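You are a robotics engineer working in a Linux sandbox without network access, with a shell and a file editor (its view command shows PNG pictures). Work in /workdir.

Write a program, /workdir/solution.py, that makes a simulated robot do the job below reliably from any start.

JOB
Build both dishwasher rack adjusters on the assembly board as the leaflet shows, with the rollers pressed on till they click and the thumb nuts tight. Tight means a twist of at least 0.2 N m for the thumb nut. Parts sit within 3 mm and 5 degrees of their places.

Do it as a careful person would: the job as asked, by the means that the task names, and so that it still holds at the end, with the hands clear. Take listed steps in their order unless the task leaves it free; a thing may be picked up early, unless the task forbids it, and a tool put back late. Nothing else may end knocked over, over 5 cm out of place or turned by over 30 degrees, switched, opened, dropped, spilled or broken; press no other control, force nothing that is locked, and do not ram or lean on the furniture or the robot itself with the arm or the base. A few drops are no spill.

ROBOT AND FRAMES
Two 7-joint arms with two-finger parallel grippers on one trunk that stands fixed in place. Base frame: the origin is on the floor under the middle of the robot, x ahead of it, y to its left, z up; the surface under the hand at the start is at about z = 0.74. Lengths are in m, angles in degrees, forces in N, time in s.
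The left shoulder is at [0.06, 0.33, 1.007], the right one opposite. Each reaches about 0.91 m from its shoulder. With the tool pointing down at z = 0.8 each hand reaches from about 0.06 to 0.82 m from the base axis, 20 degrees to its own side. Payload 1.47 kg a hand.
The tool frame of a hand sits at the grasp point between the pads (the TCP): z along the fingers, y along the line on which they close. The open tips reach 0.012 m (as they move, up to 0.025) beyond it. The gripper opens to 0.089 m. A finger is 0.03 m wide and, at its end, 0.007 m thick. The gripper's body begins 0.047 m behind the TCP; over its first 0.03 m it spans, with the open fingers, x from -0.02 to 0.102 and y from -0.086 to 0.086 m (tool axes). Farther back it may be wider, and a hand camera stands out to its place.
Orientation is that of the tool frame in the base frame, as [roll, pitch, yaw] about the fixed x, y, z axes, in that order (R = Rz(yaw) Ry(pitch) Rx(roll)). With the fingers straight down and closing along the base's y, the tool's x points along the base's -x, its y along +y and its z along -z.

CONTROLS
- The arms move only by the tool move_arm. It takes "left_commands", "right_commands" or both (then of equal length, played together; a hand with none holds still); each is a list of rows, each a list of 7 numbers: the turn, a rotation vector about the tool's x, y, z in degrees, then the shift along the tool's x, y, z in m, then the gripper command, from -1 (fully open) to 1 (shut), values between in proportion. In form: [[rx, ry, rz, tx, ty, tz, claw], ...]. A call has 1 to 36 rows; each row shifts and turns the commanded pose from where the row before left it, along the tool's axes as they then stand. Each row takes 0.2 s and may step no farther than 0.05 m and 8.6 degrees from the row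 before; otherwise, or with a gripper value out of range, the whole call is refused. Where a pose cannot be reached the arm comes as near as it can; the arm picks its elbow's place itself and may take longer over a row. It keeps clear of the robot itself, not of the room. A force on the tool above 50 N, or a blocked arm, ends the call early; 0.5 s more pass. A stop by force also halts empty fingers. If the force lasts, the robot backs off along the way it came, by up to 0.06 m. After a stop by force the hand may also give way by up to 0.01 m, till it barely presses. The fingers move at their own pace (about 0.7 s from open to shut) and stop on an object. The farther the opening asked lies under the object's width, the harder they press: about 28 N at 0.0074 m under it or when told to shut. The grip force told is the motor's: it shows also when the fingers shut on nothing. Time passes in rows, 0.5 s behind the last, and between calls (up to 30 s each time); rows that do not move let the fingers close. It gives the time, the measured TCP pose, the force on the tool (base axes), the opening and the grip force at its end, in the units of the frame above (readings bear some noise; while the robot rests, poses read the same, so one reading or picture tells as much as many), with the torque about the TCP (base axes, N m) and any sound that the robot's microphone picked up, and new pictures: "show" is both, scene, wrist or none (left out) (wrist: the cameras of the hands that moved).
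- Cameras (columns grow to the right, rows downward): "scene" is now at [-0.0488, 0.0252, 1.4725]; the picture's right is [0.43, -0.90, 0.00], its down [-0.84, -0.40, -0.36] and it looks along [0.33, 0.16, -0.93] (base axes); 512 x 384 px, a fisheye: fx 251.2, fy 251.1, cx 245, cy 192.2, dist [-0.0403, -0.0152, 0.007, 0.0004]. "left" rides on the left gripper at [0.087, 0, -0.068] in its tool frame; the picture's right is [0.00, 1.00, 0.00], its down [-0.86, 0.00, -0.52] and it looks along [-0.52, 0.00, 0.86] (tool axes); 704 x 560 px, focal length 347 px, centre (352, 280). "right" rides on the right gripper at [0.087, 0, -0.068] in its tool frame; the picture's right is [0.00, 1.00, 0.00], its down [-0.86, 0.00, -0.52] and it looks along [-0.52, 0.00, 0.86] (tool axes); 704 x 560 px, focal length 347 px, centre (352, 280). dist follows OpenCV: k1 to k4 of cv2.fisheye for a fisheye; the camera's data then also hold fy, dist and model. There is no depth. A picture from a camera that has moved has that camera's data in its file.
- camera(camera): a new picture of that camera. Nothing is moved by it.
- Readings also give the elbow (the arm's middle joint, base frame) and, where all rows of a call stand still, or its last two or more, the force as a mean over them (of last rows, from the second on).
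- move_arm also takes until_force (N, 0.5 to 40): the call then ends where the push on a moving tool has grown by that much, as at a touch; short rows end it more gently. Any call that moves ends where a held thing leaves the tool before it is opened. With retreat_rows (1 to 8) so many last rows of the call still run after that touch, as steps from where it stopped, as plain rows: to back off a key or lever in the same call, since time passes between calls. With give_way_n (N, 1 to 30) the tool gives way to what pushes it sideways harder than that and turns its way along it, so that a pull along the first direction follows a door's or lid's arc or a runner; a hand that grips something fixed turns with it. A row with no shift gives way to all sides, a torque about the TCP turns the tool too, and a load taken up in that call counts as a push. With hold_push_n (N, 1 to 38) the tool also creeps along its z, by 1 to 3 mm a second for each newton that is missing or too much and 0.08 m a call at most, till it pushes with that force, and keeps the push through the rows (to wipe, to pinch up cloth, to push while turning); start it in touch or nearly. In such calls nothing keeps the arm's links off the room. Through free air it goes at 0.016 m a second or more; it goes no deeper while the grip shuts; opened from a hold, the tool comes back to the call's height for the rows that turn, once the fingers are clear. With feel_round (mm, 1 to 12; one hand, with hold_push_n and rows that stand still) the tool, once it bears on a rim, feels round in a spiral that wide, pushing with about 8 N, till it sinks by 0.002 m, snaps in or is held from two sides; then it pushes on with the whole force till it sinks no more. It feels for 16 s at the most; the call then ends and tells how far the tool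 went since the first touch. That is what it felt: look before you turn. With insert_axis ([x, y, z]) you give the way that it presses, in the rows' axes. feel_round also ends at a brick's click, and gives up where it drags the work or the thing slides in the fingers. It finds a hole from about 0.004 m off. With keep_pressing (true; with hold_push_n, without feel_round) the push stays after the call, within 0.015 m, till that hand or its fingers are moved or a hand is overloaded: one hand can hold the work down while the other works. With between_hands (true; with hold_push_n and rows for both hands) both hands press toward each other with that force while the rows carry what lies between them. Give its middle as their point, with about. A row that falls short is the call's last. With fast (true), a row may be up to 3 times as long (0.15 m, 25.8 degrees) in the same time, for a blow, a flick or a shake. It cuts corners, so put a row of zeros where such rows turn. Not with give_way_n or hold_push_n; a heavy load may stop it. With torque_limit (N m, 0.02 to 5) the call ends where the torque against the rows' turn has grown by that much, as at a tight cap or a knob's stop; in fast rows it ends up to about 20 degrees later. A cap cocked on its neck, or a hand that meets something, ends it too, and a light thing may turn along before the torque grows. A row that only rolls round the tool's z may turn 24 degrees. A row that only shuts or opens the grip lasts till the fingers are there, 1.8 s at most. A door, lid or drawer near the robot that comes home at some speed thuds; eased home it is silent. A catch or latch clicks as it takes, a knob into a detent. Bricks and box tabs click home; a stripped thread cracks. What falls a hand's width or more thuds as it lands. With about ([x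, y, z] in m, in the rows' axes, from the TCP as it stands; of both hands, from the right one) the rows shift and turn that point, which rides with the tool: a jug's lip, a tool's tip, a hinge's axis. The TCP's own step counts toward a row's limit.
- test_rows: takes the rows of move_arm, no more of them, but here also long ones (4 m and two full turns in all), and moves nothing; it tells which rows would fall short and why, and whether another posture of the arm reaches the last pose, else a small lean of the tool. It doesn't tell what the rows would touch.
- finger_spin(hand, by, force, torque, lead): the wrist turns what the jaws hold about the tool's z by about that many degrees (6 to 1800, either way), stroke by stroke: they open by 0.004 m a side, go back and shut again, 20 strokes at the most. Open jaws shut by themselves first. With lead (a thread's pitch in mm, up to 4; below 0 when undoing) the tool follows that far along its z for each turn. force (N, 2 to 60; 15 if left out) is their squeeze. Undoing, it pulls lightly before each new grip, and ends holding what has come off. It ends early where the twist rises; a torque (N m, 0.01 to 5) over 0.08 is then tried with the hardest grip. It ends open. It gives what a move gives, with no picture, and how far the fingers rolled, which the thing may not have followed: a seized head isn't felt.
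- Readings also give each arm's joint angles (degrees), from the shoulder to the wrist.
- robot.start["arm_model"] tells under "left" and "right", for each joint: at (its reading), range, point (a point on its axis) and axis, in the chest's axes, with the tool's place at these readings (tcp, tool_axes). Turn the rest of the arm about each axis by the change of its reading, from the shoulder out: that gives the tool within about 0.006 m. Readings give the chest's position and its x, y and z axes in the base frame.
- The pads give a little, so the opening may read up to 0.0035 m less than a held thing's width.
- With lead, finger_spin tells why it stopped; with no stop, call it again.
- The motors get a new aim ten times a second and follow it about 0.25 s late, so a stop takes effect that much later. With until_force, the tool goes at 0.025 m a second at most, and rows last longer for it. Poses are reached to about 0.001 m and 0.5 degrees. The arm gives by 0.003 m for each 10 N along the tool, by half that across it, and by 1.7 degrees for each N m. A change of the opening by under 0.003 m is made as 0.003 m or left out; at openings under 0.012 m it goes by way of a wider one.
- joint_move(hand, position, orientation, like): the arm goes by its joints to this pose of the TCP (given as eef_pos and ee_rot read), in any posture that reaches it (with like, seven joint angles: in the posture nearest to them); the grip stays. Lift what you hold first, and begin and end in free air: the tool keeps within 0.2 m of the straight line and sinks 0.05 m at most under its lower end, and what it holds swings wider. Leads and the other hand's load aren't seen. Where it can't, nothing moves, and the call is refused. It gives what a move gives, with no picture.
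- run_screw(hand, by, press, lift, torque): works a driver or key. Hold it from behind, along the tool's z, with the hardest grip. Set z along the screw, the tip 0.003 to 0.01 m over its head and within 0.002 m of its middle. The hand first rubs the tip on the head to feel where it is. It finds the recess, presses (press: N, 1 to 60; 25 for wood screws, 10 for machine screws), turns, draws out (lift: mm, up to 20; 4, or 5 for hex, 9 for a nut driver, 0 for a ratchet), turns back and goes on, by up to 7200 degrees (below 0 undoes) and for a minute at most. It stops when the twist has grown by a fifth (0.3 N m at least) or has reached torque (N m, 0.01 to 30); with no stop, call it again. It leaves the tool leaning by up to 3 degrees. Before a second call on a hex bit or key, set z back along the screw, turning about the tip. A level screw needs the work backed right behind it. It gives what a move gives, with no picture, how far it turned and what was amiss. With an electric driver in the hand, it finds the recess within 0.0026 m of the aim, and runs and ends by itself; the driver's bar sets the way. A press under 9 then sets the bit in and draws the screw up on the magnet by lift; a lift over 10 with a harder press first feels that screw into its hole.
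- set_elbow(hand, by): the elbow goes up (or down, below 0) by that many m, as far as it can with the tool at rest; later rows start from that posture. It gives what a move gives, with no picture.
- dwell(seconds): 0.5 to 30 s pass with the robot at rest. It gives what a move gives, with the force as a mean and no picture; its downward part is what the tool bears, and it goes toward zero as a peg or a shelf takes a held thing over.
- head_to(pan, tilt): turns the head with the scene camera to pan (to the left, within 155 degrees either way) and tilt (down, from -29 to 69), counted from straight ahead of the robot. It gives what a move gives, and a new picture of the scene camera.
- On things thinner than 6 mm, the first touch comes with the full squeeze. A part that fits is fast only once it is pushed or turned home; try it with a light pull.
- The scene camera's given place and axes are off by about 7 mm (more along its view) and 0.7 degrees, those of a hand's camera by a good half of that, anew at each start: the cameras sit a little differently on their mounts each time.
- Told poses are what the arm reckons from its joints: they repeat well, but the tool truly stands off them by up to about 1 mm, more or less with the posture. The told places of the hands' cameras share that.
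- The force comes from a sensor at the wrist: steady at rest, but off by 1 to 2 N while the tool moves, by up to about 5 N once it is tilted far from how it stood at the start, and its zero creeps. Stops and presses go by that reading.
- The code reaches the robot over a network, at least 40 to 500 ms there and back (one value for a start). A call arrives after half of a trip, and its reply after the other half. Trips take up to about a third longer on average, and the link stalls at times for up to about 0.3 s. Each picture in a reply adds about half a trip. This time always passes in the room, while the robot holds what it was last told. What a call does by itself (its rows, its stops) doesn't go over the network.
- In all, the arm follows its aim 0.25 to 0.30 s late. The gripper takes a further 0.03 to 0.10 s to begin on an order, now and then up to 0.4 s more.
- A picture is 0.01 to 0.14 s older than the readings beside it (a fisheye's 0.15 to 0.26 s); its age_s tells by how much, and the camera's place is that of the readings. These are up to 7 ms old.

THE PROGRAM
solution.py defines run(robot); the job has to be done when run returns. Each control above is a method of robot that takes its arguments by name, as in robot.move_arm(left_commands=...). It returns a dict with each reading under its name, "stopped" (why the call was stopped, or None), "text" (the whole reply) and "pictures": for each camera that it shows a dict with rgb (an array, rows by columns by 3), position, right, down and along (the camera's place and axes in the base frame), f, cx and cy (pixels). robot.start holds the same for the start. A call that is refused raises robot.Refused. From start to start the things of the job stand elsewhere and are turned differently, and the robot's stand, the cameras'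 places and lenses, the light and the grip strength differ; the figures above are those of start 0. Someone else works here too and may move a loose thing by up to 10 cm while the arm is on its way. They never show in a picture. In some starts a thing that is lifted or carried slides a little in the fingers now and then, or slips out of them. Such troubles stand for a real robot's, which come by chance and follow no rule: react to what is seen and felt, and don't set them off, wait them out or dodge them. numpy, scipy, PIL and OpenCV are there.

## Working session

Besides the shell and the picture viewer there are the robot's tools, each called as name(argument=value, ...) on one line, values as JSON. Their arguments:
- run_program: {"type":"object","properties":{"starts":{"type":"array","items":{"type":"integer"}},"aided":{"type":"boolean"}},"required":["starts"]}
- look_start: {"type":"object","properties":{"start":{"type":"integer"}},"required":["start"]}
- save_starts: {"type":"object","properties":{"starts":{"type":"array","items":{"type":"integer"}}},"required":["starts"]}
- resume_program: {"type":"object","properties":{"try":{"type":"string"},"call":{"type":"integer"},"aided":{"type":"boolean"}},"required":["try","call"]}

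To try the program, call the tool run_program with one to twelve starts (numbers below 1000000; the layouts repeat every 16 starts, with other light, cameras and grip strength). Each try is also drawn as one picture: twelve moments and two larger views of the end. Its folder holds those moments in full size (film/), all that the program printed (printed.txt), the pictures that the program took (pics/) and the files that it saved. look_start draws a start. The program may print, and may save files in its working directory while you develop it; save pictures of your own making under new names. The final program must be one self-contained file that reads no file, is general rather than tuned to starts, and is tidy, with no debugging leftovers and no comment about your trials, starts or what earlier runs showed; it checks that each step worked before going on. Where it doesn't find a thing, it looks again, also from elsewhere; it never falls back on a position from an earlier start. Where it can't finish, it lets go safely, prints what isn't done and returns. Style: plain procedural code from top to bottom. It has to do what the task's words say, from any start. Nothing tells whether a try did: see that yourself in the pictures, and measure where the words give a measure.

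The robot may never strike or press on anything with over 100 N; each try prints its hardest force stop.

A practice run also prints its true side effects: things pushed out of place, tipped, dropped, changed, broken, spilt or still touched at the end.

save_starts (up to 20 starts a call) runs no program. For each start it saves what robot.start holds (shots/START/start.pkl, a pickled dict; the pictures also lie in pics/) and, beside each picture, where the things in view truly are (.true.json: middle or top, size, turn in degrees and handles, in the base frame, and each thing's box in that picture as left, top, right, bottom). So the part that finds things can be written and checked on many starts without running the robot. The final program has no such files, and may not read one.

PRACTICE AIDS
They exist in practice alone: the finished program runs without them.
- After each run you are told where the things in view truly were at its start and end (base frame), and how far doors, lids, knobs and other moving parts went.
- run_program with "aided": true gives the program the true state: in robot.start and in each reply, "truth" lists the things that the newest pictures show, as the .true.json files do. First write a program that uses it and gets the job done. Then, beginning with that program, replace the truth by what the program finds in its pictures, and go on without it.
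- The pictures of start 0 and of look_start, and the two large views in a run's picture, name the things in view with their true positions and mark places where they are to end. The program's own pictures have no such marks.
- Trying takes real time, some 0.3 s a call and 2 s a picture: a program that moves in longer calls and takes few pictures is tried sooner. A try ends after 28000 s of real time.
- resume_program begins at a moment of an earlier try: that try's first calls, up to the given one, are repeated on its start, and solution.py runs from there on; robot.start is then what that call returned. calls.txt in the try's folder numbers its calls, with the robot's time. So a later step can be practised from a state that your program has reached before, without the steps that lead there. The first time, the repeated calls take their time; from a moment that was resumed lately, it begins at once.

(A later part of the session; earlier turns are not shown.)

run_program(starts=[1004,1005,1006,1007,1008,1009,1010,1011,1012,1013,1014,1015])

```text
start 1004: the program ran to its end; ended at 1424 s after 710 calls; force stops 0; side effects: none; picture: runs/033_start1004/film.png
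truly, at the start (base frame, m): assembly board middle [0.692, 0.014, 0.755], turned -90.0 degrees; adjuster carrier middle [0.741, 0.335, 0.762], turned -90.0 degrees; toothed slider middle [0.7, 0.41, 0.751], turned -90.0 degrees; ratchet pawl middle [0.725, 0.254, 0.751], turned -90.0 degrees; button spring middle [0.671, 0.25, 0.749], turned -90.0 degrees; adjuster button middle [0.623, 0.25, 0.752], turned -90.0 degrees; adjuster cover middle [0.587, 0.345, 0.752], turned -90.0 degrees; adjuster carrier middle [0.736, -0.296, 0.762], turned -90.0 degrees; toothed slider middle [0.696, -0.22, 0.751], turned -90.0 degrees; ratchet pawl middle [0.72, -0.376, 0.751], turned -90.0 degrees; button spring middle [0.666, -0.38, 0.749], turned -90.0 degrees; adjuster button middle [0.618, -0.38, 0.752], turned -90.0 degrees; adjuster cover middle [0.582, -0.284, 0.752], turned -90.0 degrees; rail roller middle [0.62, 0.414, 0.752], turned -90.0 degrees; thumb nut middle [0.576, 0.243, 0.756], turned -90.0 degrees; rail roller middle [0.555, 0.413, 0.752], turned -90.0 degrees
truly, at the end (base frame, m): assembly board middle [0.692, 0.014, 0.755], turned -90.0 degrees; adjuster carrier middle [0.692, 0.091, 0.778], turned -89.0 degrees; adjuster button middle [0.656, 0.078, 0.784], turned -88.0 degrees; adjuster cover middle [0.676, 0.09, 0.788], turned -89.0 degrees; adjuster carrier middle [0.693, -0.065, 0.778], turned -90.0 degrees; button spring middle [0.657, -0.078, 0.77], turned -80.0 degrees; adjuster cover middle [0.678, -0.065, 0.788], turned -91.0 degrees; rail roller middle [0.742, 0.142, 0.774], turned -118.0 degrees; thumb nut middle [0.717, 0.078, 0.796], turned -132.0 degrees; rail roller middle [0.744, 0.042, 0.774], turned -129.0 degrees; thumb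 nut middle [0.632, 0.076, 0.796], turned -172.0 degrees; rail roller middle [0.744, -0.115, 0.774], turned -60.0 degrees; rail roller middle [0.744, -0.015, 0.774], turned -49.0 degrees; thumb nut middle [0.633, -0.079, 0.796], turned -125.0 degrees; teal parts tray middle [0.666, -0.296, 0.747], turned -90.0 degrees; green parts tray middle [0.671, 0.334, 0.747], turned -90.0 degrees
A nut of the left adjuster is tightened to 0.27 N m.
A nut of the left adjuster is tightened to 0.26 N m.
A nut of the right adjuster is tightened to 0.30 N m.
A nut of the right adjuster is tightened to 0.32 N m.
Both adjusters are built.

start 1005: the program ran to its end; ended at 1185 s after 663 calls; force stops 0; side effects: none; picture: runs/033_start1005/film.png
truly, at the start (base frame, m): assembly board middle [0.692, 0.014, 0.755], turned -90.0 degrees; adjuster carrier middle [0.736, 0.324, 0.762], turned -90.0 degrees; toothed slider middle [0.696, 0.4, 0.751], turned -90.0 degrees; ratchet pawl middle [0.72, 0.243, 0.751], turned -90.0 degrees; button spring middle [0.666, 0.24, 0.749], turned -90.0 degrees; adjuster button middle [0.618, 0.24, 0.752], turned -90.0 degrees; adjuster cover middle [0.582, 0.336, 0.752], turned -90.0 degrees; adjuster carrier middle [0.736, -0.296, 0.762], turned -90.0 degrees; toothed slider middle [0.696, -0.22, 0.751], turned -90.0 degrees; ratchet pawl middle [0.72, -0.376, 0.751], turned -90.0 degrees; button spring middle [0.803, -0.397, 0.749], turned -43.0 degrees; adjuster button middle [0.618, -0.38, 0.752], turned -90.0 degrees; adjuster cover middle [0.582, -0.284, 0.752], turned -90.0 degrees; rail roller middle [0.616, 0.404, 0.752], turned -90.0 degrees; thumb nut middle [0.571, 0.234, 0.756], turned -90.0 degrees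; rail roller middle [0.551, 0.404, 0.752], turned -90.0 degrees
truly, at the end (base frame, m): assembly board middle [0.69, 0.015, 0.755], turned -90.0 degrees; adjuster carrier middle [0.691, 0.093, 0.778], turned -91.0 degrees; adjuster button middle [0.655, 0.08, 0.784], turned -96.0 degrees; adjuster cover middle [0.676, 0.093, 0.788], turned -90.0 degrees; adjuster carrier middle [0.69, -0.063, 0.778], turned -91.0 degrees; adjuster cover middle [0.674, -0.062, 0.788], turned -91.0 degrees; rail roller middle [0.743, 0.142, 0.774], turned -121.0 degrees; thumb nut middle [0.716, 0.078, 0.796], turned -138.0 degrees; rail roller middle [0.741, 0.042, 0.774], turned -81.0 degrees; thumb nut middle [0.631, 0.079, 0.796], turned -124.0 degrees; rail roller middle [0.742, -0.014, 0.774], turned -50.0 degrees; rail roller middle [0.74, -0.114, 0.774], turned -61.0 degrees; green parts tray middle [0.666, 0.324, 0.747], turned -90.0 degrees; teal parts tray middle [0.666, -0.296, 0.747], turned -90.0 degrees; green glass cloth middle [0.653, 0.567, 0.764], its own corners [[0.697, 0.61, 0.743], [0.663, 0.505, 0.741], [0.71, 0.522, 0.773], [0.626, 0.677, 0.741]], 20% lying open; red tea towel middle [0.685, -0.513, 0.76], its own corners [[0.568, -0.518, 0.741], [0.66, -0.553, 0.741], [0.814, -0.462, 0.741], [0.721, -0.543, 0.774]], 17% lying open
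A nut of the left adjuster is tightened to 0.25 N m.
A nut of the left adjuster is tightened to 0.28 N m.
A nut of the right adjuster is tightened to 0.28 N m.
A nut of the right adjuster is tightened to 0.28 N m.
Both adjusters are built.

start 1006: the program ran to its end; ended at 1196 s after 691 calls; force stops 0; side effects: none; picture: runs/033_start1006/film.png
truly, at the start (base frame, m): assembly board middle [0.692, -0.057, 0.755], turned -90.0 degrees; adjuster carrier middle [0.736, 0.253, 0.762], turned -90.0 degrees; toothed slider middle [0.696, 0.329, 0.751], turned -90.0 degrees; ratchet pawl middle [0.72, 0.172, 0.751], turned -90.0 degrees; button spring middle [0.666, 0.169, 0.749], turned -90.0 degrees; adjuster button middle [0.618, 0.169, 0.752], turned -90.0 degrees; adjuster cover middle [0.582, 0.265, 0.752], turned -90.0 degrees; adjuster carrier middle [0.736, -0.366, 0.762], turned -90.0 degrees; toothed slider middle [0.696, -0.291, 0.751], turned -90.0 degrees; ratchet pawl middle [0.72, -0.447, 0.751], turned -90.0 degrees; button spring middle [0.666, -0.45, 0.749], turned -90.0 degrees; adjuster button middle [0.624, -0.431, 0.752], turned -137.0 degrees; adjuster cover middle [0.582, -0.354, 0.752], turned -90.0 degrees; rail roller middle [0.616, 0.333, 0.752], turned -90.0 degrees; thumb nut middle [0.571, 0.163, 0.756], turned -90.0 degrees; rail roller middle [0.527, 0.351, 0.752], turned 10.0 degrees
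truly, at the end (base frame, m): assembly board middle [0.693, -0.061, 0.755], turned -90.0 degrees; adjuster carrier middle [0.692, 0.016, 0.778], turned -89.0 degrees; adjuster button middle [0.657, 0.002, 0.784], turned -94.0 degrees; adjuster cover middle [0.677, 0.016, 0.788], turned -89.0 degrees; adjuster carrier middle [0.693, -0.14, 0.778], turned -90.0 degrees; button spring middle [0.658, -0.153, 0.77], turned -67.0 degrees; adjuster button middle [0.657, -0.152, 0.784], turned -134.0 degrees; adjuster cover middle [0.678, -0.14, 0.788], turned -90.0 degrees; rail roller middle [0.742, 0.067, 0.774], turned -117.0 degrees; thumb nut middle [0.718, 0.003, 0.796], turned -149.0 degrees; rail roller middle [0.744, -0.033, 0.774], turned -18.0 degrees; thumb nut middle [0.633, 0.001, 0.796], turned -122.0 degrees; rail roller middle [0.744, -0.09, 0.774], turned -99.0 degrees; rail roller middle [0.744, -0.19, 0.774], turned -59.0 degrees; thumb nut middle [0.633, -0.154, 0.796], turned -124.0 degrees; teal parts tray middle [0.666, -0.366, 0.747], turned -90.0 degrees
A nut of the left adjuster is tightened to 0.29 N m.
A nut of the left adjuster is tightened to 0.30 N m.
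A nut of the right adjuster is tightened to 0.33 N m.
A nut of the right adjuster is tightened to 0.27 N m.
Both adjusters are built.

start 1007: the program ran to its end; ended at 1538 s after 824 calls; force stops 0; side effects: none; picture: runs/033_start1007/film.png
truly, at the start (base frame, m): assembly board middle [0.692, 0.085, 0.755], turned -90.0 degrees; adjuster carrier middle [0.736, 0.395, 0.762], turned -90.0 degrees; toothed slider middle [0.696, 0.47, 0.751], turned -90.0 degrees; ratchet pawl middle [0.72, 0.314, 0.751], turned -90.0 degrees; button spring middle [0.666, 0.311, 0.749], turned -90.0 degrees; adjuster button middle [0.618, 0.311, 0.752], turned -90.0 degrees; adjuster cover middle [0.582, 0.407, 0.752], turned -90.0 degrees; adjuster carrier middle [0.742, -0.231, 0.762], turned -90.0 degrees; toothed slider middle [0.702, -0.156, 0.751], turned -90.0 degrees; ratchet pawl middle [0.726, -0.312, 0.751], turned -90.0 degrees; button spring middle [0.672, -0.315, 0.749], turned -90.0 degrees; adjuster button middle [0.624, -0.315, 0.752], turned -90.0 degrees; adjuster cover middle [0.588, -0.219, 0.752], turned -90.0 degrees; rail roller middle [0.616, 0.475, 0.752], turned -90.0 degrees; thumb nut middle [0.571, 0.305, 0.756], turned -90.0 degrees; rail roller middle [0.551, 0.475, 0.752], turned -90.0 degrees
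truly, at the end (base frame, m): assembly board middle [0.69, 0.083, 0.755], turned -89.0 degrees; adjuster carrier middle [0.689, 0.161, 0.778], turned -89.0 degrees; adjuster button middle [0.653, 0.147, 0.784], turned -90.0 degrees; adjuster cover middle [0.674, 0.161, 0.788], turned -89.0 degrees; adjuster carrier middle [0.693, 0.004, 0.778], turned -88.0 degrees; adjuster cover middle [0.677, 0.004, 0.788], turned -88.0 degrees; rail roller middle [0.739, 0.212, 0.774], turned -116.0 degrees; thumb nut middle [0.629, 0.145, 0.796], turned -38.0 degrees; rail roller middle [0.741, 0.112, 0.774], turned -58.0 degrees; thumb nut middle [0.714, 0.147, 0.796], turned -125.0 degrees; rail roller middle [0.742, 0.056, 0.774], turned -61.0 degrees; green parts tray middle [0.666, 0.394, 0.747], turned -90.0 degrees; teal parts tray middle [0.672, -0.231, 0.747], turned -90.0 degrees; red tea towel middle [0.685, -0.443, 0.76], its own corners [[0.568, -0.448, 0.741], [0.66, -0.482, 0.741], [0.814, -0.391, 0.741], [0.721, -0.473, 0.774]], 17% lying open; green glass cloth middle [0.653, 0.637, 0.764], its own corners [[0.697, 0.681, 0.743], [0.663, 0.576, 0.741], [0.71, 0.593, 0.773], [0.626, 0.748, 0.741]], 20% lying open
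A nut of the left adjuster is tightened to 0.30 N m.
A nut of the left adjuster is tightened to 0.25 N m.
A nut of the right adjuster is tightened to 0.27 N m.
A nut of the right adjuster is tightened to 0.35 N m.
Both adjusters are built.

start 1008: the program ran to its end; ended at 1204 s after 684 calls; force stops 0; side effects: none; picture: runs/033_start1008/film.png
truly, at the start (base frame, m): assembly board middle [0.692, 0.014, 0.755], turned -90.0 degrees; adjuster carrier middle [0.736, 0.324, 0.762], turned -90.0 degrees; toothed slider middle [0.696, 0.4, 0.751], turned -90.0 degrees; ratchet pawl middle [0.72, 0.243, 0.751], turned -90.0 degrees; button spring middle [0.666, 0.24, 0.749], turned -90.0 degrees; adjuster button middle [0.618, 0.24, 0.752], turned -90.0 degrees; adjuster cover middle [0.582, 0.336, 0.752], turned -90.0 degrees; adjuster carrier middle [0.736, -0.296, 0.762], turned -90.0 degrees; toothed slider middle [0.696, -0.22, 0.751], turned -90.0 degrees; ratchet pawl middle [0.72, -0.376, 0.751], turned -90.0 degrees; button spring middle [0.666, -0.38, 0.749], turned -90.0 degrees; adjuster button middle [0.618, -0.38, 0.752], turned -90.0 degrees; adjuster cover middle [0.582, -0.284, 0.752], turned -90.0 degrees; rail roller middle [0.616, 0.404, 0.752], turned -90.0 degrees; thumb nut middle [0.571, 0.234, 0.756], turned -90.0 degrees; rail roller middle [0.537, 0.422, 0.752], turned -111.0 degrees
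truly, at the end (base frame, m): assembly board middle [0.689, 0.014, 0.755], turned -89.0 degrees; adjuster carrier middle [0.688, 0.092, 0.778], turned -89.0 degrees; adjuster button middle [0.652, 0.077, 0.784], turned -94.0 degrees; adjuster cover middle [0.672, 0.092, 0.788], turned -89.0 degrees; adjuster carrier middle [0.69, -0.064, 0.778], turned -89.0 degrees; button spring middle [0.655, -0.077, 0.77], turned -81.0 degrees; adjuster cover middle [0.675, -0.064, 0.788], turned -89.0 degrees; rail roller middle [0.738, 0.143, 0.774], turned -115.0 degrees; thumb nut middle [0.713, 0.078, 0.796], turned -125.0 degrees; rail roller middle [0.74, 0.043, 0.774], turned -9.0 degrees; thumb nut middle [0.628, 0.076, 0.796], turned -122.0 degrees; rail roller middle [0.741, -0.013, 0.774], turned -50.0 degrees; rail roller middle [0.742, -0.113, 0.774], turned -59.0 degrees; thumb nut middle [0.631, -0.079, 0.796], turned -125.0 degrees; teal parts tray middle [0.666, -0.296, 0.747], turned -90.0 degrees; green parts tray middle [0.666, 0.324, 0.747], turned -90.0 degrees
A nut of the left adjuster is tightened to 0.33 N m.
A nut of the left adjuster is tightened to 0.25 N m.
A nut of the right adjuster is tightened to 0.26 N m.
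A nut of the right adjuster is tightened to 0.34 N m.
Both adjusters are built.

start 1009: the program ran to its end; ended at 1219 s after 711 calls; force stops 0; side effects: none; picture: runs/033_start1009/film.png
truly, at the start (base frame, m): assembly board middle [0.727, -0.092, 0.755], turned -90.0 degrees; adjuster carrier middle [0.771, 0.218, 0.762], turned -90.0 degrees; toothed slider middle [0.731, 0.294, 0.751], turned -90.0 degrees; ratchet pawl middle [0.755, 0.137, 0.751], turned -90.0 degrees; button spring middle [0.701, 0.134, 0.749], turned -90.0 degrees; adjuster button middle [0.653, 0.134, 0.752], turned -90.0 degrees; adjuster cover middle [0.617, 0.23, 0.752], turned -90.0 degrees; adjuster carrier middle [0.771, -0.402, 0.762], turned -90.0 degrees; toothed slider middle [0.731, -0.326, 0.751], turned -90.0 degrees; ratchet pawl middle [0.755, -0.482, 0.751], turned -90.0 degrees; button spring middle [0.701, -0.486, 0.749], turned -90.0 degrees; adjuster button middle [0.653, -0.486, 0.752], turned -90.0 degrees; adjuster cover middle [0.617, -0.39, 0.752], turned -90.0 degrees; rail roller middle [0.651, 0.298, 0.752], turned -90.0 degrees; thumb nut middle [0.606, 0.128, 0.756], turned -90.0 degrees; rail roller middle [0.586, 0.298, 0.752], turned -90.0 degrees
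truly, at the end (base frame, m): assembly board middle [0.728, -0.093, 0.755], turned -90.0 degrees; adjuster carrier middle [0.727, -0.016, 0.778], turned -89.0 degrees; adjuster button middle [0.692, -0.029, 0.784], turned -89.0 degrees; adjuster cover middle [0.712, -0.016, 0.788], turned -89.0 degrees; adjuster carrier middle [0.728, -0.171, 0.778], turned -90.0 degrees; adjuster cover middle [0.712, -0.171, 0.788], turned -90.0 degrees; rail roller middle [0.778, 0.035, 0.774], turned -108.0 degrees; thumb nut middle [0.753, -0.029, 0.796], turned -131.0 degrees; rail roller middle [0.779, -0.065, 0.774], turned -121.0 degrees; thumb nut middle [0.668, -0.031, 0.796], turned -139.0 degrees; rail roller middle [0.778, -0.121, 0.774], turned -48.0 degrees; teal parts tray middle [0.701, -0.402, 0.747], turned -90.0 degrees; green parts tray middle [0.701, 0.218, 0.747], turned -90.0 degrees; green glass cloth middle [0.688, 0.46, 0.764], its own corners [[0.733, 0.504, 0.743], [0.699, 0.399, 0.741], [0.745, 0.416, 0.773], [0.661, 0.571, 0.741]], 20% lying open; red tea towel middle [0.721, -0.619, 0.76], its own corners [[0.604, -0.624, 0.741], [0.695, -0.659, 0.741], [0.849, -0.568, 0.741], [0.756, -0.649, 0.774]], 17% lying open
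A nut of the left adjuster is tightened to 0.28 N m.
A nut of the left adjuster is tightened to 0.33 N m.
A nut of the right adjuster is tightened to 0.26 N m.
A nut of the right adjuster is tightened to 0.26 N m.
Both adjusters are built.

start 1010: the program ran to its end; ended at 1203 s after 709 calls; force stops 0; side effects: none; picture: runs/033_start1010/film.png
truly, at the start (base frame, m): assembly board middle [0.692, 0.014, 0.755], turned -90.0 degrees; adjuster carrier middle [0.736, 0.337, 0.762], turned -89.0 degrees; toothed slider middle [0.695, 0.412, 0.751], turned -89.0 degrees; ratchet pawl middle [0.722, 0.256, 0.751], turned -89.0 degrees; button spring middle [0.668, 0.252, 0.749], turned -89.0 degrees; adjuster button middle [0.62, 0.251, 0.752], turned -89.0 degrees; adjuster cover middle [0.582, 0.347, 0.752], turned -89.0 degrees; adjuster carrier middle [0.736, -0.303, 0.762], turned -91.0 degrees; toothed slider middle [0.697, -0.226, 0.751], turned -91.0 degrees; ratchet pawl middle [0.719, -0.383, 0.751], turned -91.0 degrees; button spring middle [0.665, -0.385, 0.749], turned -91.0 degrees; adjuster button middle [0.617, -0.385, 0.752], turned -91.0 degrees; adjuster cover middle [0.582, -0.288, 0.752], turned -91.0 degrees; rail roller middle [0.615, 0.415, 0.752], turned -89.0 degrees; thumb nut middle [0.573, 0.245, 0.756], turned -89.0 degrees; rail roller middle [0.55, 0.414, 0.752], turned -89.0 degrees
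truly, at the end (base frame, m): assembly board middle [0.692, 0.014, 0.755], turned -89.0 degrees; adjuster carrier middle [0.691, 0.091, 0.778], turned -89.0 degrees; adjuster button middle [0.655, 0.077, 0.784], turned -89.0 degrees; adjuster cover middle [0.675, 0.091, 0.788], turned -88.0 degrees; adjuster carrier middle [0.693, -0.065, 0.778], turned -90.0 degrees; adjuster cover middle [0.678, -0.065, 0.788], turned -90.0 degrees; rail roller middle [0.74, 0.142, 0.774], turned -115.0 degrees; thumb nut middle [0.716, 0.078, 0.796], turned -132.0 degrees; rail roller middle [0.743, 0.042, 0.774], turned -129.0 degrees; thumb nut middle [0.631, 0.076, 0.796], turned -120.0 degrees; rail roller middle [0.744, -0.015, 0.774], turned -49.0 degrees; teal parts tray middle [0.666, -0.302, 0.747], turned -91.0 degrees; green parts tray middle [0.666, 0.336, 0.747], turned -89.0 degrees; green glass cloth middle [0.653, 0.567, 0.764], its own corners [[0.697, 0.61, 0.743], [0.663, 0.505, 0.741], [0.71, 0.522, 0.773], [0.626, 0.677, 0.741]], 20% lying open; red tea towel middle [0.685, -0.513, 0.76], its own corners [[0.568, -0.518, 0.741], [0.66, -0.553, 0.741], [0.814, -0.462, 0.741], [0.721, -0.543, 0.774]], 17% lying open
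A nut of the left adjuster is tightened to 0.25 N m.
A nut of the left adjuster is tightened to 0.27 N m.
A nut of the right adjuster is tightened to 0.28 N m.
A nut of the right adjuster is tightened to 0.26 N m.
Both adjusters are built.

start 1011: the program ran to its end; ended at 1460 s after 723 calls; force stops 0; side effects: none; picture: runs/033_start1011/film.png
truly, at the start (base frame, m): assembly board middle [0.692, 0.014, 0.755], turned -90.0 degrees; adjuster carrier middle [0.736, 0.324, 0.762], turned -90.0 degrees; toothed slider middle [0.696, 0.4, 0.751], turned -90.0 degrees; ratchet pawl middle [0.72, 0.243, 0.751], turned -90.0 degrees; button spring middle [0.666, 0.24, 0.749], turned -90.0 degrees; adjuster button middle [0.618, 0.24, 0.752], turned -90.0 degrees; adjuster cover middle [0.582, 0.336, 0.752], turned -90.0 degrees; adjuster carrier middle [0.736, -0.296, 0.762], turned -90.0 degrees; toothed slider middle [0.696, -0.22, 0.751], turned -90.0 degrees; ratchet pawl middle [0.72, -0.376, 0.751], turned -90.0 degrees; button spring middle [0.666, -0.38, 0.749], turned -90.0 degrees; adjuster button middle [0.626, -0.402, 0.752], turned -172.0 degrees; adjuster cover middle [0.582, -0.284, 0.752], turned -90.0 degrees; rail roller middle [0.616, 0.404, 0.752], turned -90.0 degrees; thumb nut middle [0.571, 0.234, 0.756], turned -90.0 degrees; rail roller middle [0.551, 0.404, 0.752], turned -90.0 degrees
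truly, at the end (base frame, m): assembly board middle [0.688, 0.015, 0.755], turned -89.0 degrees; adjuster carrier middle [0.687, 0.092, 0.778], turned -89.0 degrees; adjuster button middle [0.652, 0.079, 0.784], turned -89.0 degrees; adjuster cover middle [0.671, 0.093, 0.788], turned -89.0 degrees; adjuster carrier middle [0.689, -0.064, 0.778], turned -89.0 degrees; button spring middle [0.654, -0.077, 0.77], turned -80.0 degrees; adjuster cover middle [0.674, -0.064, 0.788], turned -90.0 degrees; rail roller middle [0.737, 0.143, 0.774], turned -118.0 degrees; thumb nut middle [0.713, 0.078, 0.796], turned -126.0 degrees; rail roller middle [0.739, 0.043, 0.774], turned -79.0 degrees; thumb nut middle [0.628, 0.077, 0.796], turned -123.0 degrees; rail roller middle [0.74, -0.013, 0.774], turned -49.0 degrees; rail roller middle [0.741, -0.113, 0.774], turned -58.0 degrees; teal parts tray middle [0.666, -0.296, 0.747], turned -90.0 degrees; green parts tray middle [0.666, 0.324, 0.747], turned -90.0 degrees; red tea towel middle [0.685, -0.513, 0.76], its own corners [[0.568, -0.518, 0.741], [0.66, -0.553, 0.741], [0.814, -0.462, 0.741], [0.721, -0.543, 0.774]], 17% lying open
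A nut of the left adjuster is tightened to 0.29 N m.
A nut of the left adjuster is tightened to 0.30 N m.
A nut of the right adjuster is tightened to 0.29 N m.
A nut of the right adjuster is tightened to 0.29 N m.
Both adjusters are built.

start 1012: the program ran to its end; ended at 1560 s after 828 calls; force stops 0; side effects: none; picture: runs/033_start1012/film.png
truly, at the start (base frame, m): assembly board middle [0.692, 0.014, 0.755], turned -90.0 degrees; adjuster carrier middle [0.736, 0.324, 0.762], turned -90.0 degrees; toothed slider middle [0.696, 0.4, 0.751], turned -90.0 degrees; ratchet pawl middle [0.72, 0.243, 0.751], turned -90.0 degrees; button spring middle [0.666, 0.24, 0.749], turned -90.0 degrees; adjuster button middle [0.618, 0.24, 0.752], turned -90.0 degrees; adjuster cover middle [0.582, 0.336, 0.752], turned -90.0 degrees; adjuster carrier middle [0.736, -0.296, 0.762], turned -90.0 degrees; toothed slider middle [0.696, -0.22, 0.751], turned -90.0 degrees; ratchet pawl middle [0.72, -0.376, 0.751], turned -90.0 degrees; button spring middle [0.527, -0.404, 0.749], turned -68.0 degrees; adjuster button middle [0.618, -0.38, 0.752], turned -90.0 degrees; adjuster cover middle [0.582, -0.284, 0.752], turned -90.0 degrees; rail roller middle [0.616, 0.404, 0.752], turned -90.0 degrees; thumb nut middle [0.571, 0.234, 0.756], turned -90.0 degrees; rail roller middle [0.551, 0.404, 0.752], turned -90.0 degrees
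truly, at the end (base frame, m): assembly board middle [0.69, 0.015, 0.755], turned -91.0 degrees; adjuster carrier middle [0.691, 0.092, 0.778], turned -90.0 degrees; adjuster button middle [0.656, 0.079, 0.784], turned -94.0 degrees; adjuster cover middle [0.676, 0.092, 0.788], turned -90.0 degrees; adjuster carrier middle [0.689, -0.063, 0.778], turned -91.0 degrees; adjuster cover middle [0.673, -0.063, 0.788], turned -91.0 degrees; rail roller middle [0.742, 0.042, 0.774], turned -130.0 degrees; thumb nut middle [0.716, 0.078, 0.796], turned -139.0 degrees; rail roller middle [0.742, 0.142, 0.774], turned -118.0 degrees; thumb nut middle [0.631, 0.078, 0.796], turned -124.0 degrees; rail roller middle [0.741, -0.014, 0.774], turned -50.0 degrees; teal parts tray middle [0.666, -0.296, 0.747], turned -90.0 degrees; green parts tray middle [0.666, 0.324, 0.747], turned -90.0 degrees; red tea towel middle [0.685, -0.513, 0.76], its own corners [[0.568, -0.518, 0.741], [0.66, -0.553, 0.741], [0.814, -0.462, 0.741], [0.721, -0.543, 0.774]], 17% lying open; green glass cloth middle [0.653, 0.567, 0.764], its own corners [[0.697, 0.61, 0.743], [0.663, 0.505, 0.741], [0.71, 0.522, 0.773], [0.626, 0.677, 0.741]], 20% lying open
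A nut of the left adjuster is tightened to 0.27 N m.
A nut of the left adjuster is tightened to 0.29 N m.
A nut of the right adjuster is tightened to 0.31 N m.
A nut of the right adjuster is tightened to 0.29 N m.
Both adjusters are built.

start 1013: the program ran to its end; ended at 1322 s after 713 calls; force stops 0; side effects: none; picture: runs/033_start1013/film.png
truly, at the start (base frame, m): assembly board middle [0.727, -0.021, 0.755], turned -90.0 degrees; adjuster carrier middle [0.771, 0.288, 0.762], turned -90.0 degrees; toothed slider middle [0.731, 0.364, 0.751], turned -90.0 degrees; ratchet pawl middle [0.755, 0.208, 0.751], turned -90.0 degrees; button spring middle [0.701, 0.204, 0.749], turned -90.0 degrees; adjuster button middle [0.653, 0.204, 0.752], turned -90.0 degrees; adjuster cover middle [0.617, 0.3, 0.752], turned -90.0 degrees; adjuster carrier middle [0.771, -0.331, 0.762], turned -90.0 degrees; toothed slider middle [0.731, -0.255, 0.751], turned -90.0 degrees; ratchet pawl middle [0.755, -0.412, 0.751], turned -90.0 degrees; adjuster button middle [0.653, -0.415, 0.752], turned -90.0 degrees; adjuster cover middle [0.617, -0.319, 0.752], turned -90.0 degrees; rail roller middle [0.651, 0.368, 0.752], turned -90.0 degrees; thumb nut middle [0.606, 0.198, 0.756], turned -90.0 degrees; rail roller middle [0.586, 0.368, 0.752], turned -90.0 degrees; thumb nut middle [0.569, 0.232, 0.756], turned -90.0 degrees
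truly, at the end (base frame, m): assembly board middle [0.726, -0.024, 0.755], turned -88.0 degrees; adjuster carrier middle [0.724, 0.053, 0.778], turned -88.0 degrees; adjuster button middle [0.689, 0.038, 0.784], turned -93.0 degrees; adjuster cover middle [0.709, 0.053, 0.788], turned -88.0 degrees; adjuster carrier middle [0.729, -0.102, 0.778], turned -88.0 degrees; adjuster cover middle [0.712, -0.101, 0.788], turned -88.0 degrees; rail roller middle [0.773, 0.105, 0.774], turned -106.0 degrees; thumb nut middle [0.75, 0.04, 0.796], turned -147.0 degrees; rail roller middle [0.777, 0.005, 0.774], turned -118.0 degrees; thumb nut middle [0.665, 0.037, 0.796], turned -124.0 degrees; rail roller middle [0.778, -0.05, 0.774], turned -96.0 degrees; teal parts tray middle [0.701, -0.331, 0.747], turned -90.0 degrees; green parts tray middle [0.701, 0.288, 0.747], turned -90.0 degrees; green glass cloth middle [0.688, 0.531, 0.764], its own corners [[0.733, 0.575, 0.743], [0.699, 0.47, 0.741], [0.745, 0.487, 0.773], [0.661, 0.642, 0.741]], 20% lying open; red tea towel middle [0.721, -0.549, 0.76], its own corners [[0.604, -0.554, 0.741], [0.695, -0.588, 0.741], [0.849, -0.497, 0.741], [0.756, -0.579, 0.774]], 17% lying open
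A nut of the left adjuster is tightened to 0.29 N m.
A nut of the left adjuster is tightened to 0.27 N m.
A nut of the right adjuster is tightened to 0.29 N m.
A nut of the right adjuster is tightened to 0.28 N m.
Both adjusters are built.

start 1014: the program ran to its end; ended at 1357 s after 683 calls; force stops 0; side effects: none; picture: runs/033_start1014/film.png
truly, at the start (base frame, m): assembly board middle [0.692, 0.014, 0.755], turned -90.0 degrees; adjuster carrier middle [0.74, 0.331, 0.762], turned -89.0 degrees; toothed slider middle [0.699, 0.406, 0.751], turned -89.0 degrees; ratchet pawl middle [0.725, 0.25, 0.751], turned -89.0 degrees; button spring middle [0.672, 0.245, 0.749], turned -89.0 degrees; adjuster button middle [0.624, 0.245, 0.752], turned -89.0 degrees; adjuster cover middle [0.586, 0.34, 0.752], turned -89.0 degrees; adjuster carrier middle [0.736, -0.296, 0.762], turned -90.0 degrees; toothed slider middle [0.696, -0.22, 0.751], turned -90.0 degrees; ratchet pawl middle [0.72, -0.376, 0.751], turned -90.0 degrees; button spring middle [0.666, -0.38, 0.749], turned -90.0 degrees; adjuster button middle [0.618, -0.38, 0.752], turned -90.0 degrees; adjuster cover middle [0.582, -0.284, 0.752], turned -90.0 degrees; rail roller middle [0.619, 0.409, 0.752], turned -89.0 degrees; thumb nut middle [0.577, 0.238, 0.756], turned -89.0 degrees; rail roller middle [0.554, 0.408, 0.752], turned -89.0 degrees
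truly, at the end (base frame, m): assembly board middle [0.693, 0.014, 0.755], turned -90.0 degrees; adjuster carrier middle [0.694, 0.092, 0.778], turned -90.0 degrees; adjuster button middle [0.659, 0.079, 0.784], turned -90.0 degrees; adjuster cover middle [0.679, 0.092, 0.788], turned -90.0 degrees; adjuster carrier middle [0.693, -0.064, 0.778], turned -91.0 degrees; adjuster cover middle [0.678, -0.063, 0.788], turned -91.0 degrees; rail roller middle [0.745, 0.142, 0.774], turned -118.0 degrees; thumb nut middle [0.719, 0.078, 0.796], turned -135.0 degrees; rail roller middle [0.745, 0.042, 0.774], turned -129.0 degrees; thumb nut middle [0.634, 0.078, 0.796], turned -120.0 degrees; rail roller middle [0.745, -0.015, 0.774], turned -50.0 degrees; teal parts tray middle [0.666, -0.295, 0.747], turned -90.0 degrees; green parts tray middle [0.67, 0.329, 0.747], turned -89.0 degrees; red tea towel middle [0.685, -0.513, 0.76], its own corners [[0.568, -0.518, 0.741], [0.66, -0.553, 0.741], [0.814, -0.462, 0.741], [0.721, -0.543, 0.774]], 17% lying open; green glass cloth middle [0.653, 0.567, 0.764], its own corners [[0.697, 0.61, 0.743], [0.663, 0.505, 0.741], [0.71, 0.522, 0.773], [0.626, 0.677, 0.741]], 20% lying open
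A nut of the left adjuster is tightened to 0.25 N m.
A nut of the left adjuster is tightened to 0.30 N m.
A nut of the right adjuster is tightened to 0.32 N m.
A nut of the right adjuster is tightened to 0.26 N m.
Both adjusters are built.

start 1015: the program ran to its end; ended at 1437 s after 737 calls; force stops 0; side effects: none; picture: runs/033_start1015/film.png
truly, at the start (base frame, m): assembly board middle [0.692, 0.085, 0.755], turned -90.0 degrees; adjuster carrier middle [0.742, 0.394, 0.762], turned -90.0 degrees; toothed slider middle [0.703, 0.47, 0.751], turned -90.0 degrees; ratchet pawl middle [0.726, 0.313, 0.751], turned -90.0 degrees; button spring middle [0.672, 0.31, 0.749], turned -90.0 degrees; adjuster button middle [0.624, 0.31, 0.752], turned -90.0 degrees; adjuster cover middle [0.588, 0.407, 0.752], turned -90.0 degrees; adjuster carrier middle [0.741, -0.224, 0.762], turned -88.0 degrees; toothed slider middle [0.699, -0.15, 0.751], turned -88.0 degrees; ratchet pawl middle [0.822, -0.322, 0.751], turned -136.0 degrees; button spring middle [0.67, -0.325, 0.749], turned -28.0 degrees; adjuster button middle [0.625, -0.312, 0.752], turned -88.0 degrees; adjuster cover middle [0.587, -0.217, 0.752], turned -88.0 degrees; rail roller middle [0.623, 0.474, 0.752], turned -90.0 degrees; thumb nut middle [0.577, 0.305, 0.756], turned -90.0 degrees; rail roller middle [0.558, 0.475, 0.752], turned -90.0 degrees
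truly, at the end (base frame, m): assembly board middle [0.694, 0.085, 0.755], turned -89.0 degrees; adjuster carrier middle [0.693, 0.161, 0.778], turned -88.0 degrees; adjuster button middle [0.657, 0.148, 0.784], turned -88.0 degrees; adjuster cover middle [0.677, 0.161, 0.788], turned -88.0 degrees; adjuster carrier middle [0.696, 0.006, 0.778], turned -89.0 degrees; adjuster cover middle [0.679, 0.006, 0.788], turned -89.0 degrees; rail roller middle [0.743, 0.213, 0.774], turned -117.0 degrees; thumb nut middle [0.718, 0.148, 0.796], turned -121.0 degrees; rail roller middle [0.745, 0.113, 0.774], turned -58.0 degrees; thumb nut middle [0.633, 0.146, 0.796], turned -120.0 degrees; rail roller middle [0.746, 0.057, 0.774], turned -47.0 degrees; rail roller middle [0.747, -0.043, 0.774], turned -67.0 degrees; teal parts tray middle [0.672, -0.226, 0.747], turned -88.0 degrees; green parts tray middle [0.672, 0.394, 0.747], turned -90.0 degrees; red tea towel middle [0.685, -0.443, 0.76], its own corners [[0.568, -0.448, 0.741], [0.66, -0.482, 0.741], [0.814, -0.391, 0.741], [0.721, -0.473, 0.774]], 17% lying open; green glass cloth middle [0.653, 0.637, 0.764], its own corners [[0.697, 0.681, 0.743], [0.663, 0.576, 0.741], [0.71, 0.593, 0.773], [0.626, 0.748, 0.741]], 20% lying open
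A nut of the left adjuster is tightened to 0.25 N m.
A nut of the left adjuster is tightened to 0.28 N m.
A nut of the right adjuster is tightened to 0.25 N m.
A nut of the right adjuster is tightened to 0.29 N m.
Both adjusters are built.
```

```bash
cd /workdir; ls; ls runs | tail -14; ls runs/033_start1007; wc -l solution.py; cmp solution.py dev/old/v27/solution.py && echo same; for d in runs/033_start*; do echo "== $d"; cat $d/printed.txt | tail -5; done; head -20 runs/033_start1007/calls.txt
```

```text
dev
pics
runs
shots
solution.py
start0
032_start90
032_start91
033_start1004
033_start1005
033_start1006
033_start1007
033_start1008
033_start1009
033_start1010
033_start1011
033_start1012
033_start1013
033_start1014
033_start1015
calls.txt
film
film.png
pics
printed.txt
solution.py
1747 solution.py
same
== runs/033_start1004
A nut of the left adjuster is tightened to 0.27 N m.
A nut of the left adjuster is tightened to 0.26 N m.
A nut of the right adjuster is tightened to 0.30 N m.
A nut of the right adjuster is tightened to 0.32 N m.
Both adjusters are built.
== runs/033_start1005
A nut of the left adjuster is tightened to 0.25 N m.
A nut of the left adjuster is tightened to 0.28 N m.
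A nut of the right adjuster is tightened to 0.28 N m.
A nut of the right adjuster is tightened to 0.28 N m.
Both adjusters are built.
== runs/033_start1006
A nut of the left adjuster is tightened to 0.29 N m.
A nut of the left adjuster is tightened to 0.30 N m.
A nut of the right adjuster is tightened to 0.33 N m.
A nut of the right adjuster is tightened to 0.27 N m.
Both adjusters are built.
== runs/033_start1007
A nut of the left adjuster is tightened to 0.30 N m.
A nut of the left adjuster is tightened to 0.25 N m.
A nut of the right adjuster is tightened to 0.27 N m.
A nut of the right adjuster is tightened to 0.35 N m.
Both adjusters are built.
== runs/033_start1008
A nut of the left adjuster is tightened to 0.33 N m.
A nut of the left adjuster is tightened to 0.25 N m.
A nut of the right adjuster is tightened to 0.26 N m.
A nut of the right adjuster is tightened to 0.34 N m.
Both adjusters are built.
== runs/033_start1009
A nut of the left adjuster is tightened to 0.28 N m.
A nut of the left adjuster is tightened to 0.33 N m.
A nut of the right adjuster is tightened to 0.26 N m.
A nut of the right adjuster is tightened to 0.26 N m.
Both adjusters are built.
== runs/033_start1010
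A nut of the left adjuster is tightened to 0.25 N m.
A nut of the left adjuster is tightened to 0.27 N m.
A nut of the right adjuster is tightened to 0.28 N m.
A nut of the right adjuster is tightened to 0.26 N m.
Both adjusters are built.
== runs/033_start1011
A nut of the left adjuster is tightened to 0.29 N m.
A nut of the left adjuster is tightened to 0.30 N m.
A nut of the right adjuster is tightened to 0.29 N m.
A nut of the right adjuster is tightened to 0.29 N m.
Both adjusters are built.
== runs/033_start1012
A nut of the left adjuster is tightened to 0.27 N m.
A nut of the left adjuster is tightened to 0.29 N m.
A nut of the right adjuster is tightened to 0.31 N m.
A nut of the right adjuster is tightened to 0.29 N m.
Both adjusters are built.
== runs/033_start1013
A nut of the left adjuster is tightened to 0.29 N m.
A nut of the left adjuster is tightened to 0.27 N m.
A nut of the right adjuster is tightened to 0.29 N m.
A nut of the right adjuster is tightened to 0.28 N m.
Both adjusters are built.
== runs/033_start1014
A nut of the left adjuster is tightened to 0.25 N m.
A nut of the left adjuster is tightened to 0.30 N m.
A nut of the right adjuster is tightened to 0.32 N m.
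A nut of the right adjuster is tightened to 0.26 N m.
Both adjusters are built.
== runs/033_start1015
A nut of the left adjuster is tightened to 0.25 N m.
A nut of the left adjuster is tightened to 0.28 N m.
A nut of the right adjuster is tightened to 0.25 N m.
A nut of the right adjuster is tightened to 0.29 N m.
Both adjusters are built.
1 4.3 s joint_move
2 5.8 s move_arm
3 6.0 s camera
4 10.3 s joint_move
5 11.8 s move_arm
6 12.1 s camera
7 14.9 s move_arm
8 15.2 s camera
9 18.1 s move_arm
10 20.8 s move_arm
11 21.1 s camera
12 23.9 s move_arm
13 26.7 s move_arm
14 30.4 s move_arm
15 30.6 s camera
16 31.9 s move_arm
17 35.8 s move_arm
18 36.0 s camera
19 37.3 s move_arm
20 40.1 s move_arm
```

View /workdir/runs/033_start1007/film.png

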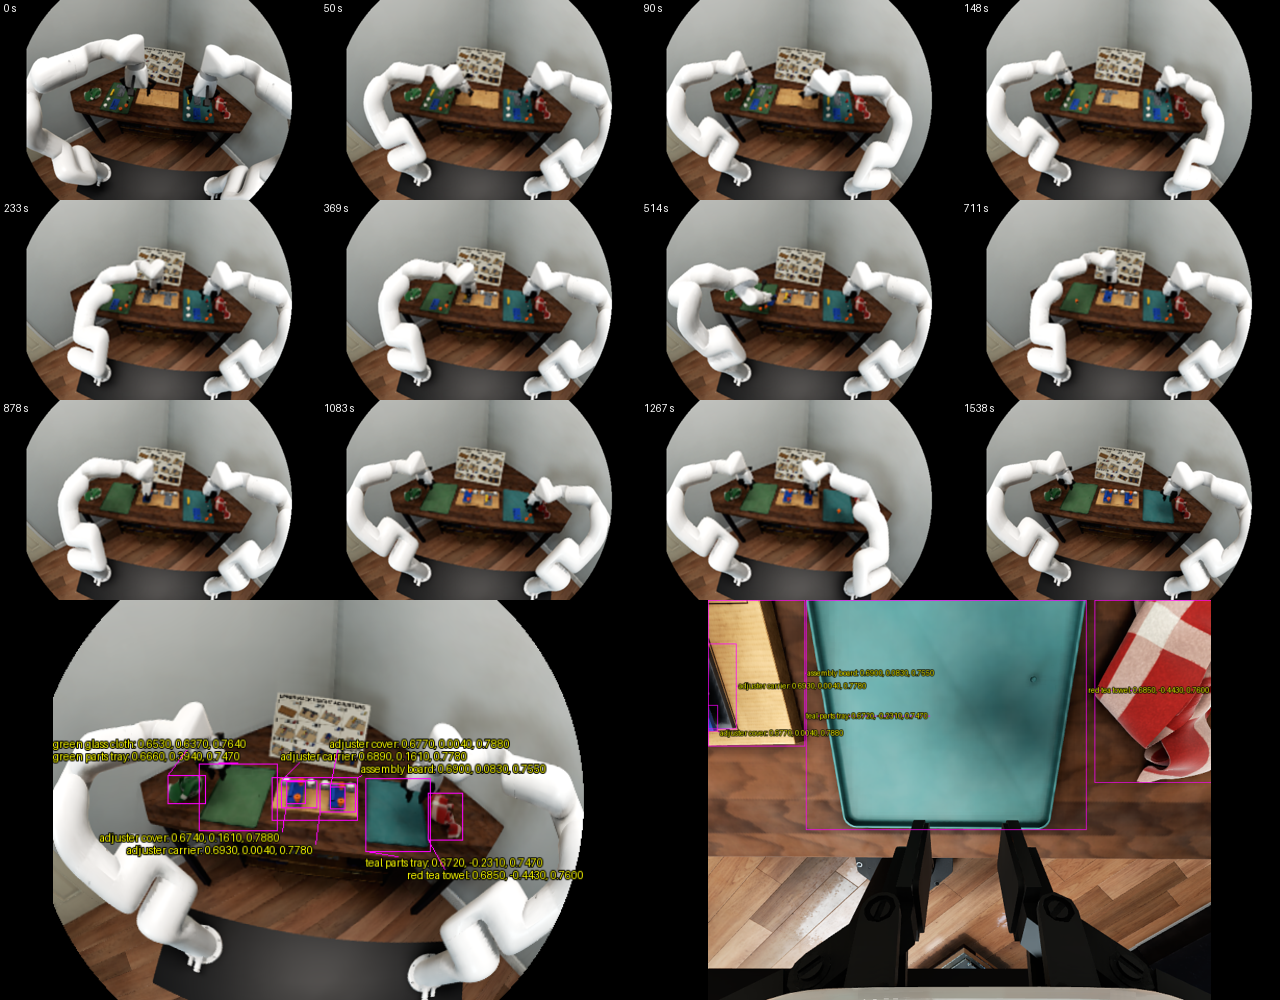

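```bash
cd /workdir; for d in runs/033_start*; do echo "== $d $(wc -l < $d/calls.txt) calls, $(ls $d/pics/*.png | wc -l) pics, lines printed $(wc -l < $d/printed.txt)"; awk '{$1="";$2="";$3="";print}' $d/calls.txt | sort | uniq -c | sort -rn | head -8 | tr '\n' ';'; echo; done; ls runs/033_start1007/pics | head; ls runs/033_start1007/film; grep -n "print(" solution.py
```

```text
== runs/033_start1004 710 calls, 136 pics, lines printed 5
    571    move_arm;    133    camera;      6    joint_move;
== runs/033_start1005 663 calls, 134 pics, lines printed 5
    526    move_arm;    131    camera;      6    joint_move;
== runs/033_start1006 691 calls, 138 pics, lines printed 5
    550    move_arm;    135    camera;      6    joint_move;
== runs/033_start1007 824 calls, 164 pics, lines printed 5
    652    move_arm;    161    camera;     11    joint_move;
== runs/033_start1008 684 calls, 138 pics, lines printed 5
    543    move_arm;    135    camera;      6    joint_move;
== runs/033_start1009 711 calls, 140 pics, lines printed 5
    568    move_arm;    137    camera;      6    joint_move;
== runs/033_start1010 709 calls, 140 pics, lines printed 5
    565    move_arm;    137    camera;      7    joint_move;
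== runs/033_start1011 723 calls, 146 pics, lines printed 5
    572    move_arm;    143    camera;      8    joint_move;
== runs/033_start1012 828 calls, 181 pics, lines printed 5
    640    move_arm;    178    camera;     10    joint_move;
== runs/033_start1013 713 calls, 141 pics, lines printed 5
    569    move_arm;    138    camera;      6    joint_move;
== runs/033_start1014 683 calls, 138 pics, lines printed 5
    542    move_arm;    135    camera;      6    joint_move;
== runs/033_start1015 737 calls, 145 pics, lines printed 5
    588    move_arm;    142    camera;      7    joint_move;
000_left.json
000_left.png
000_right.json
000_right.png
000_scene.json
000_scene.png
004_left.json
004_left.png
008_right.json
008_right.png
00_0s.png
01_50s.png
02_90s.png
03_148s.png
04_233s.png
05_369s.png
06_514s.png
07_711s.png
08_878s.png
09_1083s.png
10_1267s.png
11_1538s.png
1599:            print("A nut of the %s adjuster is tightened to %.2f N m." % (hand, max(twists)))
1739:        print("Both adjusters are built.")
1741:        print("Stopped:", trouble)
1742:        print("Not done:", ", ".join("%s %s" % step[:2] for step in to_do))
1747:            print("The %s hand is not back at rest: %s" % (hand, trouble))
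```

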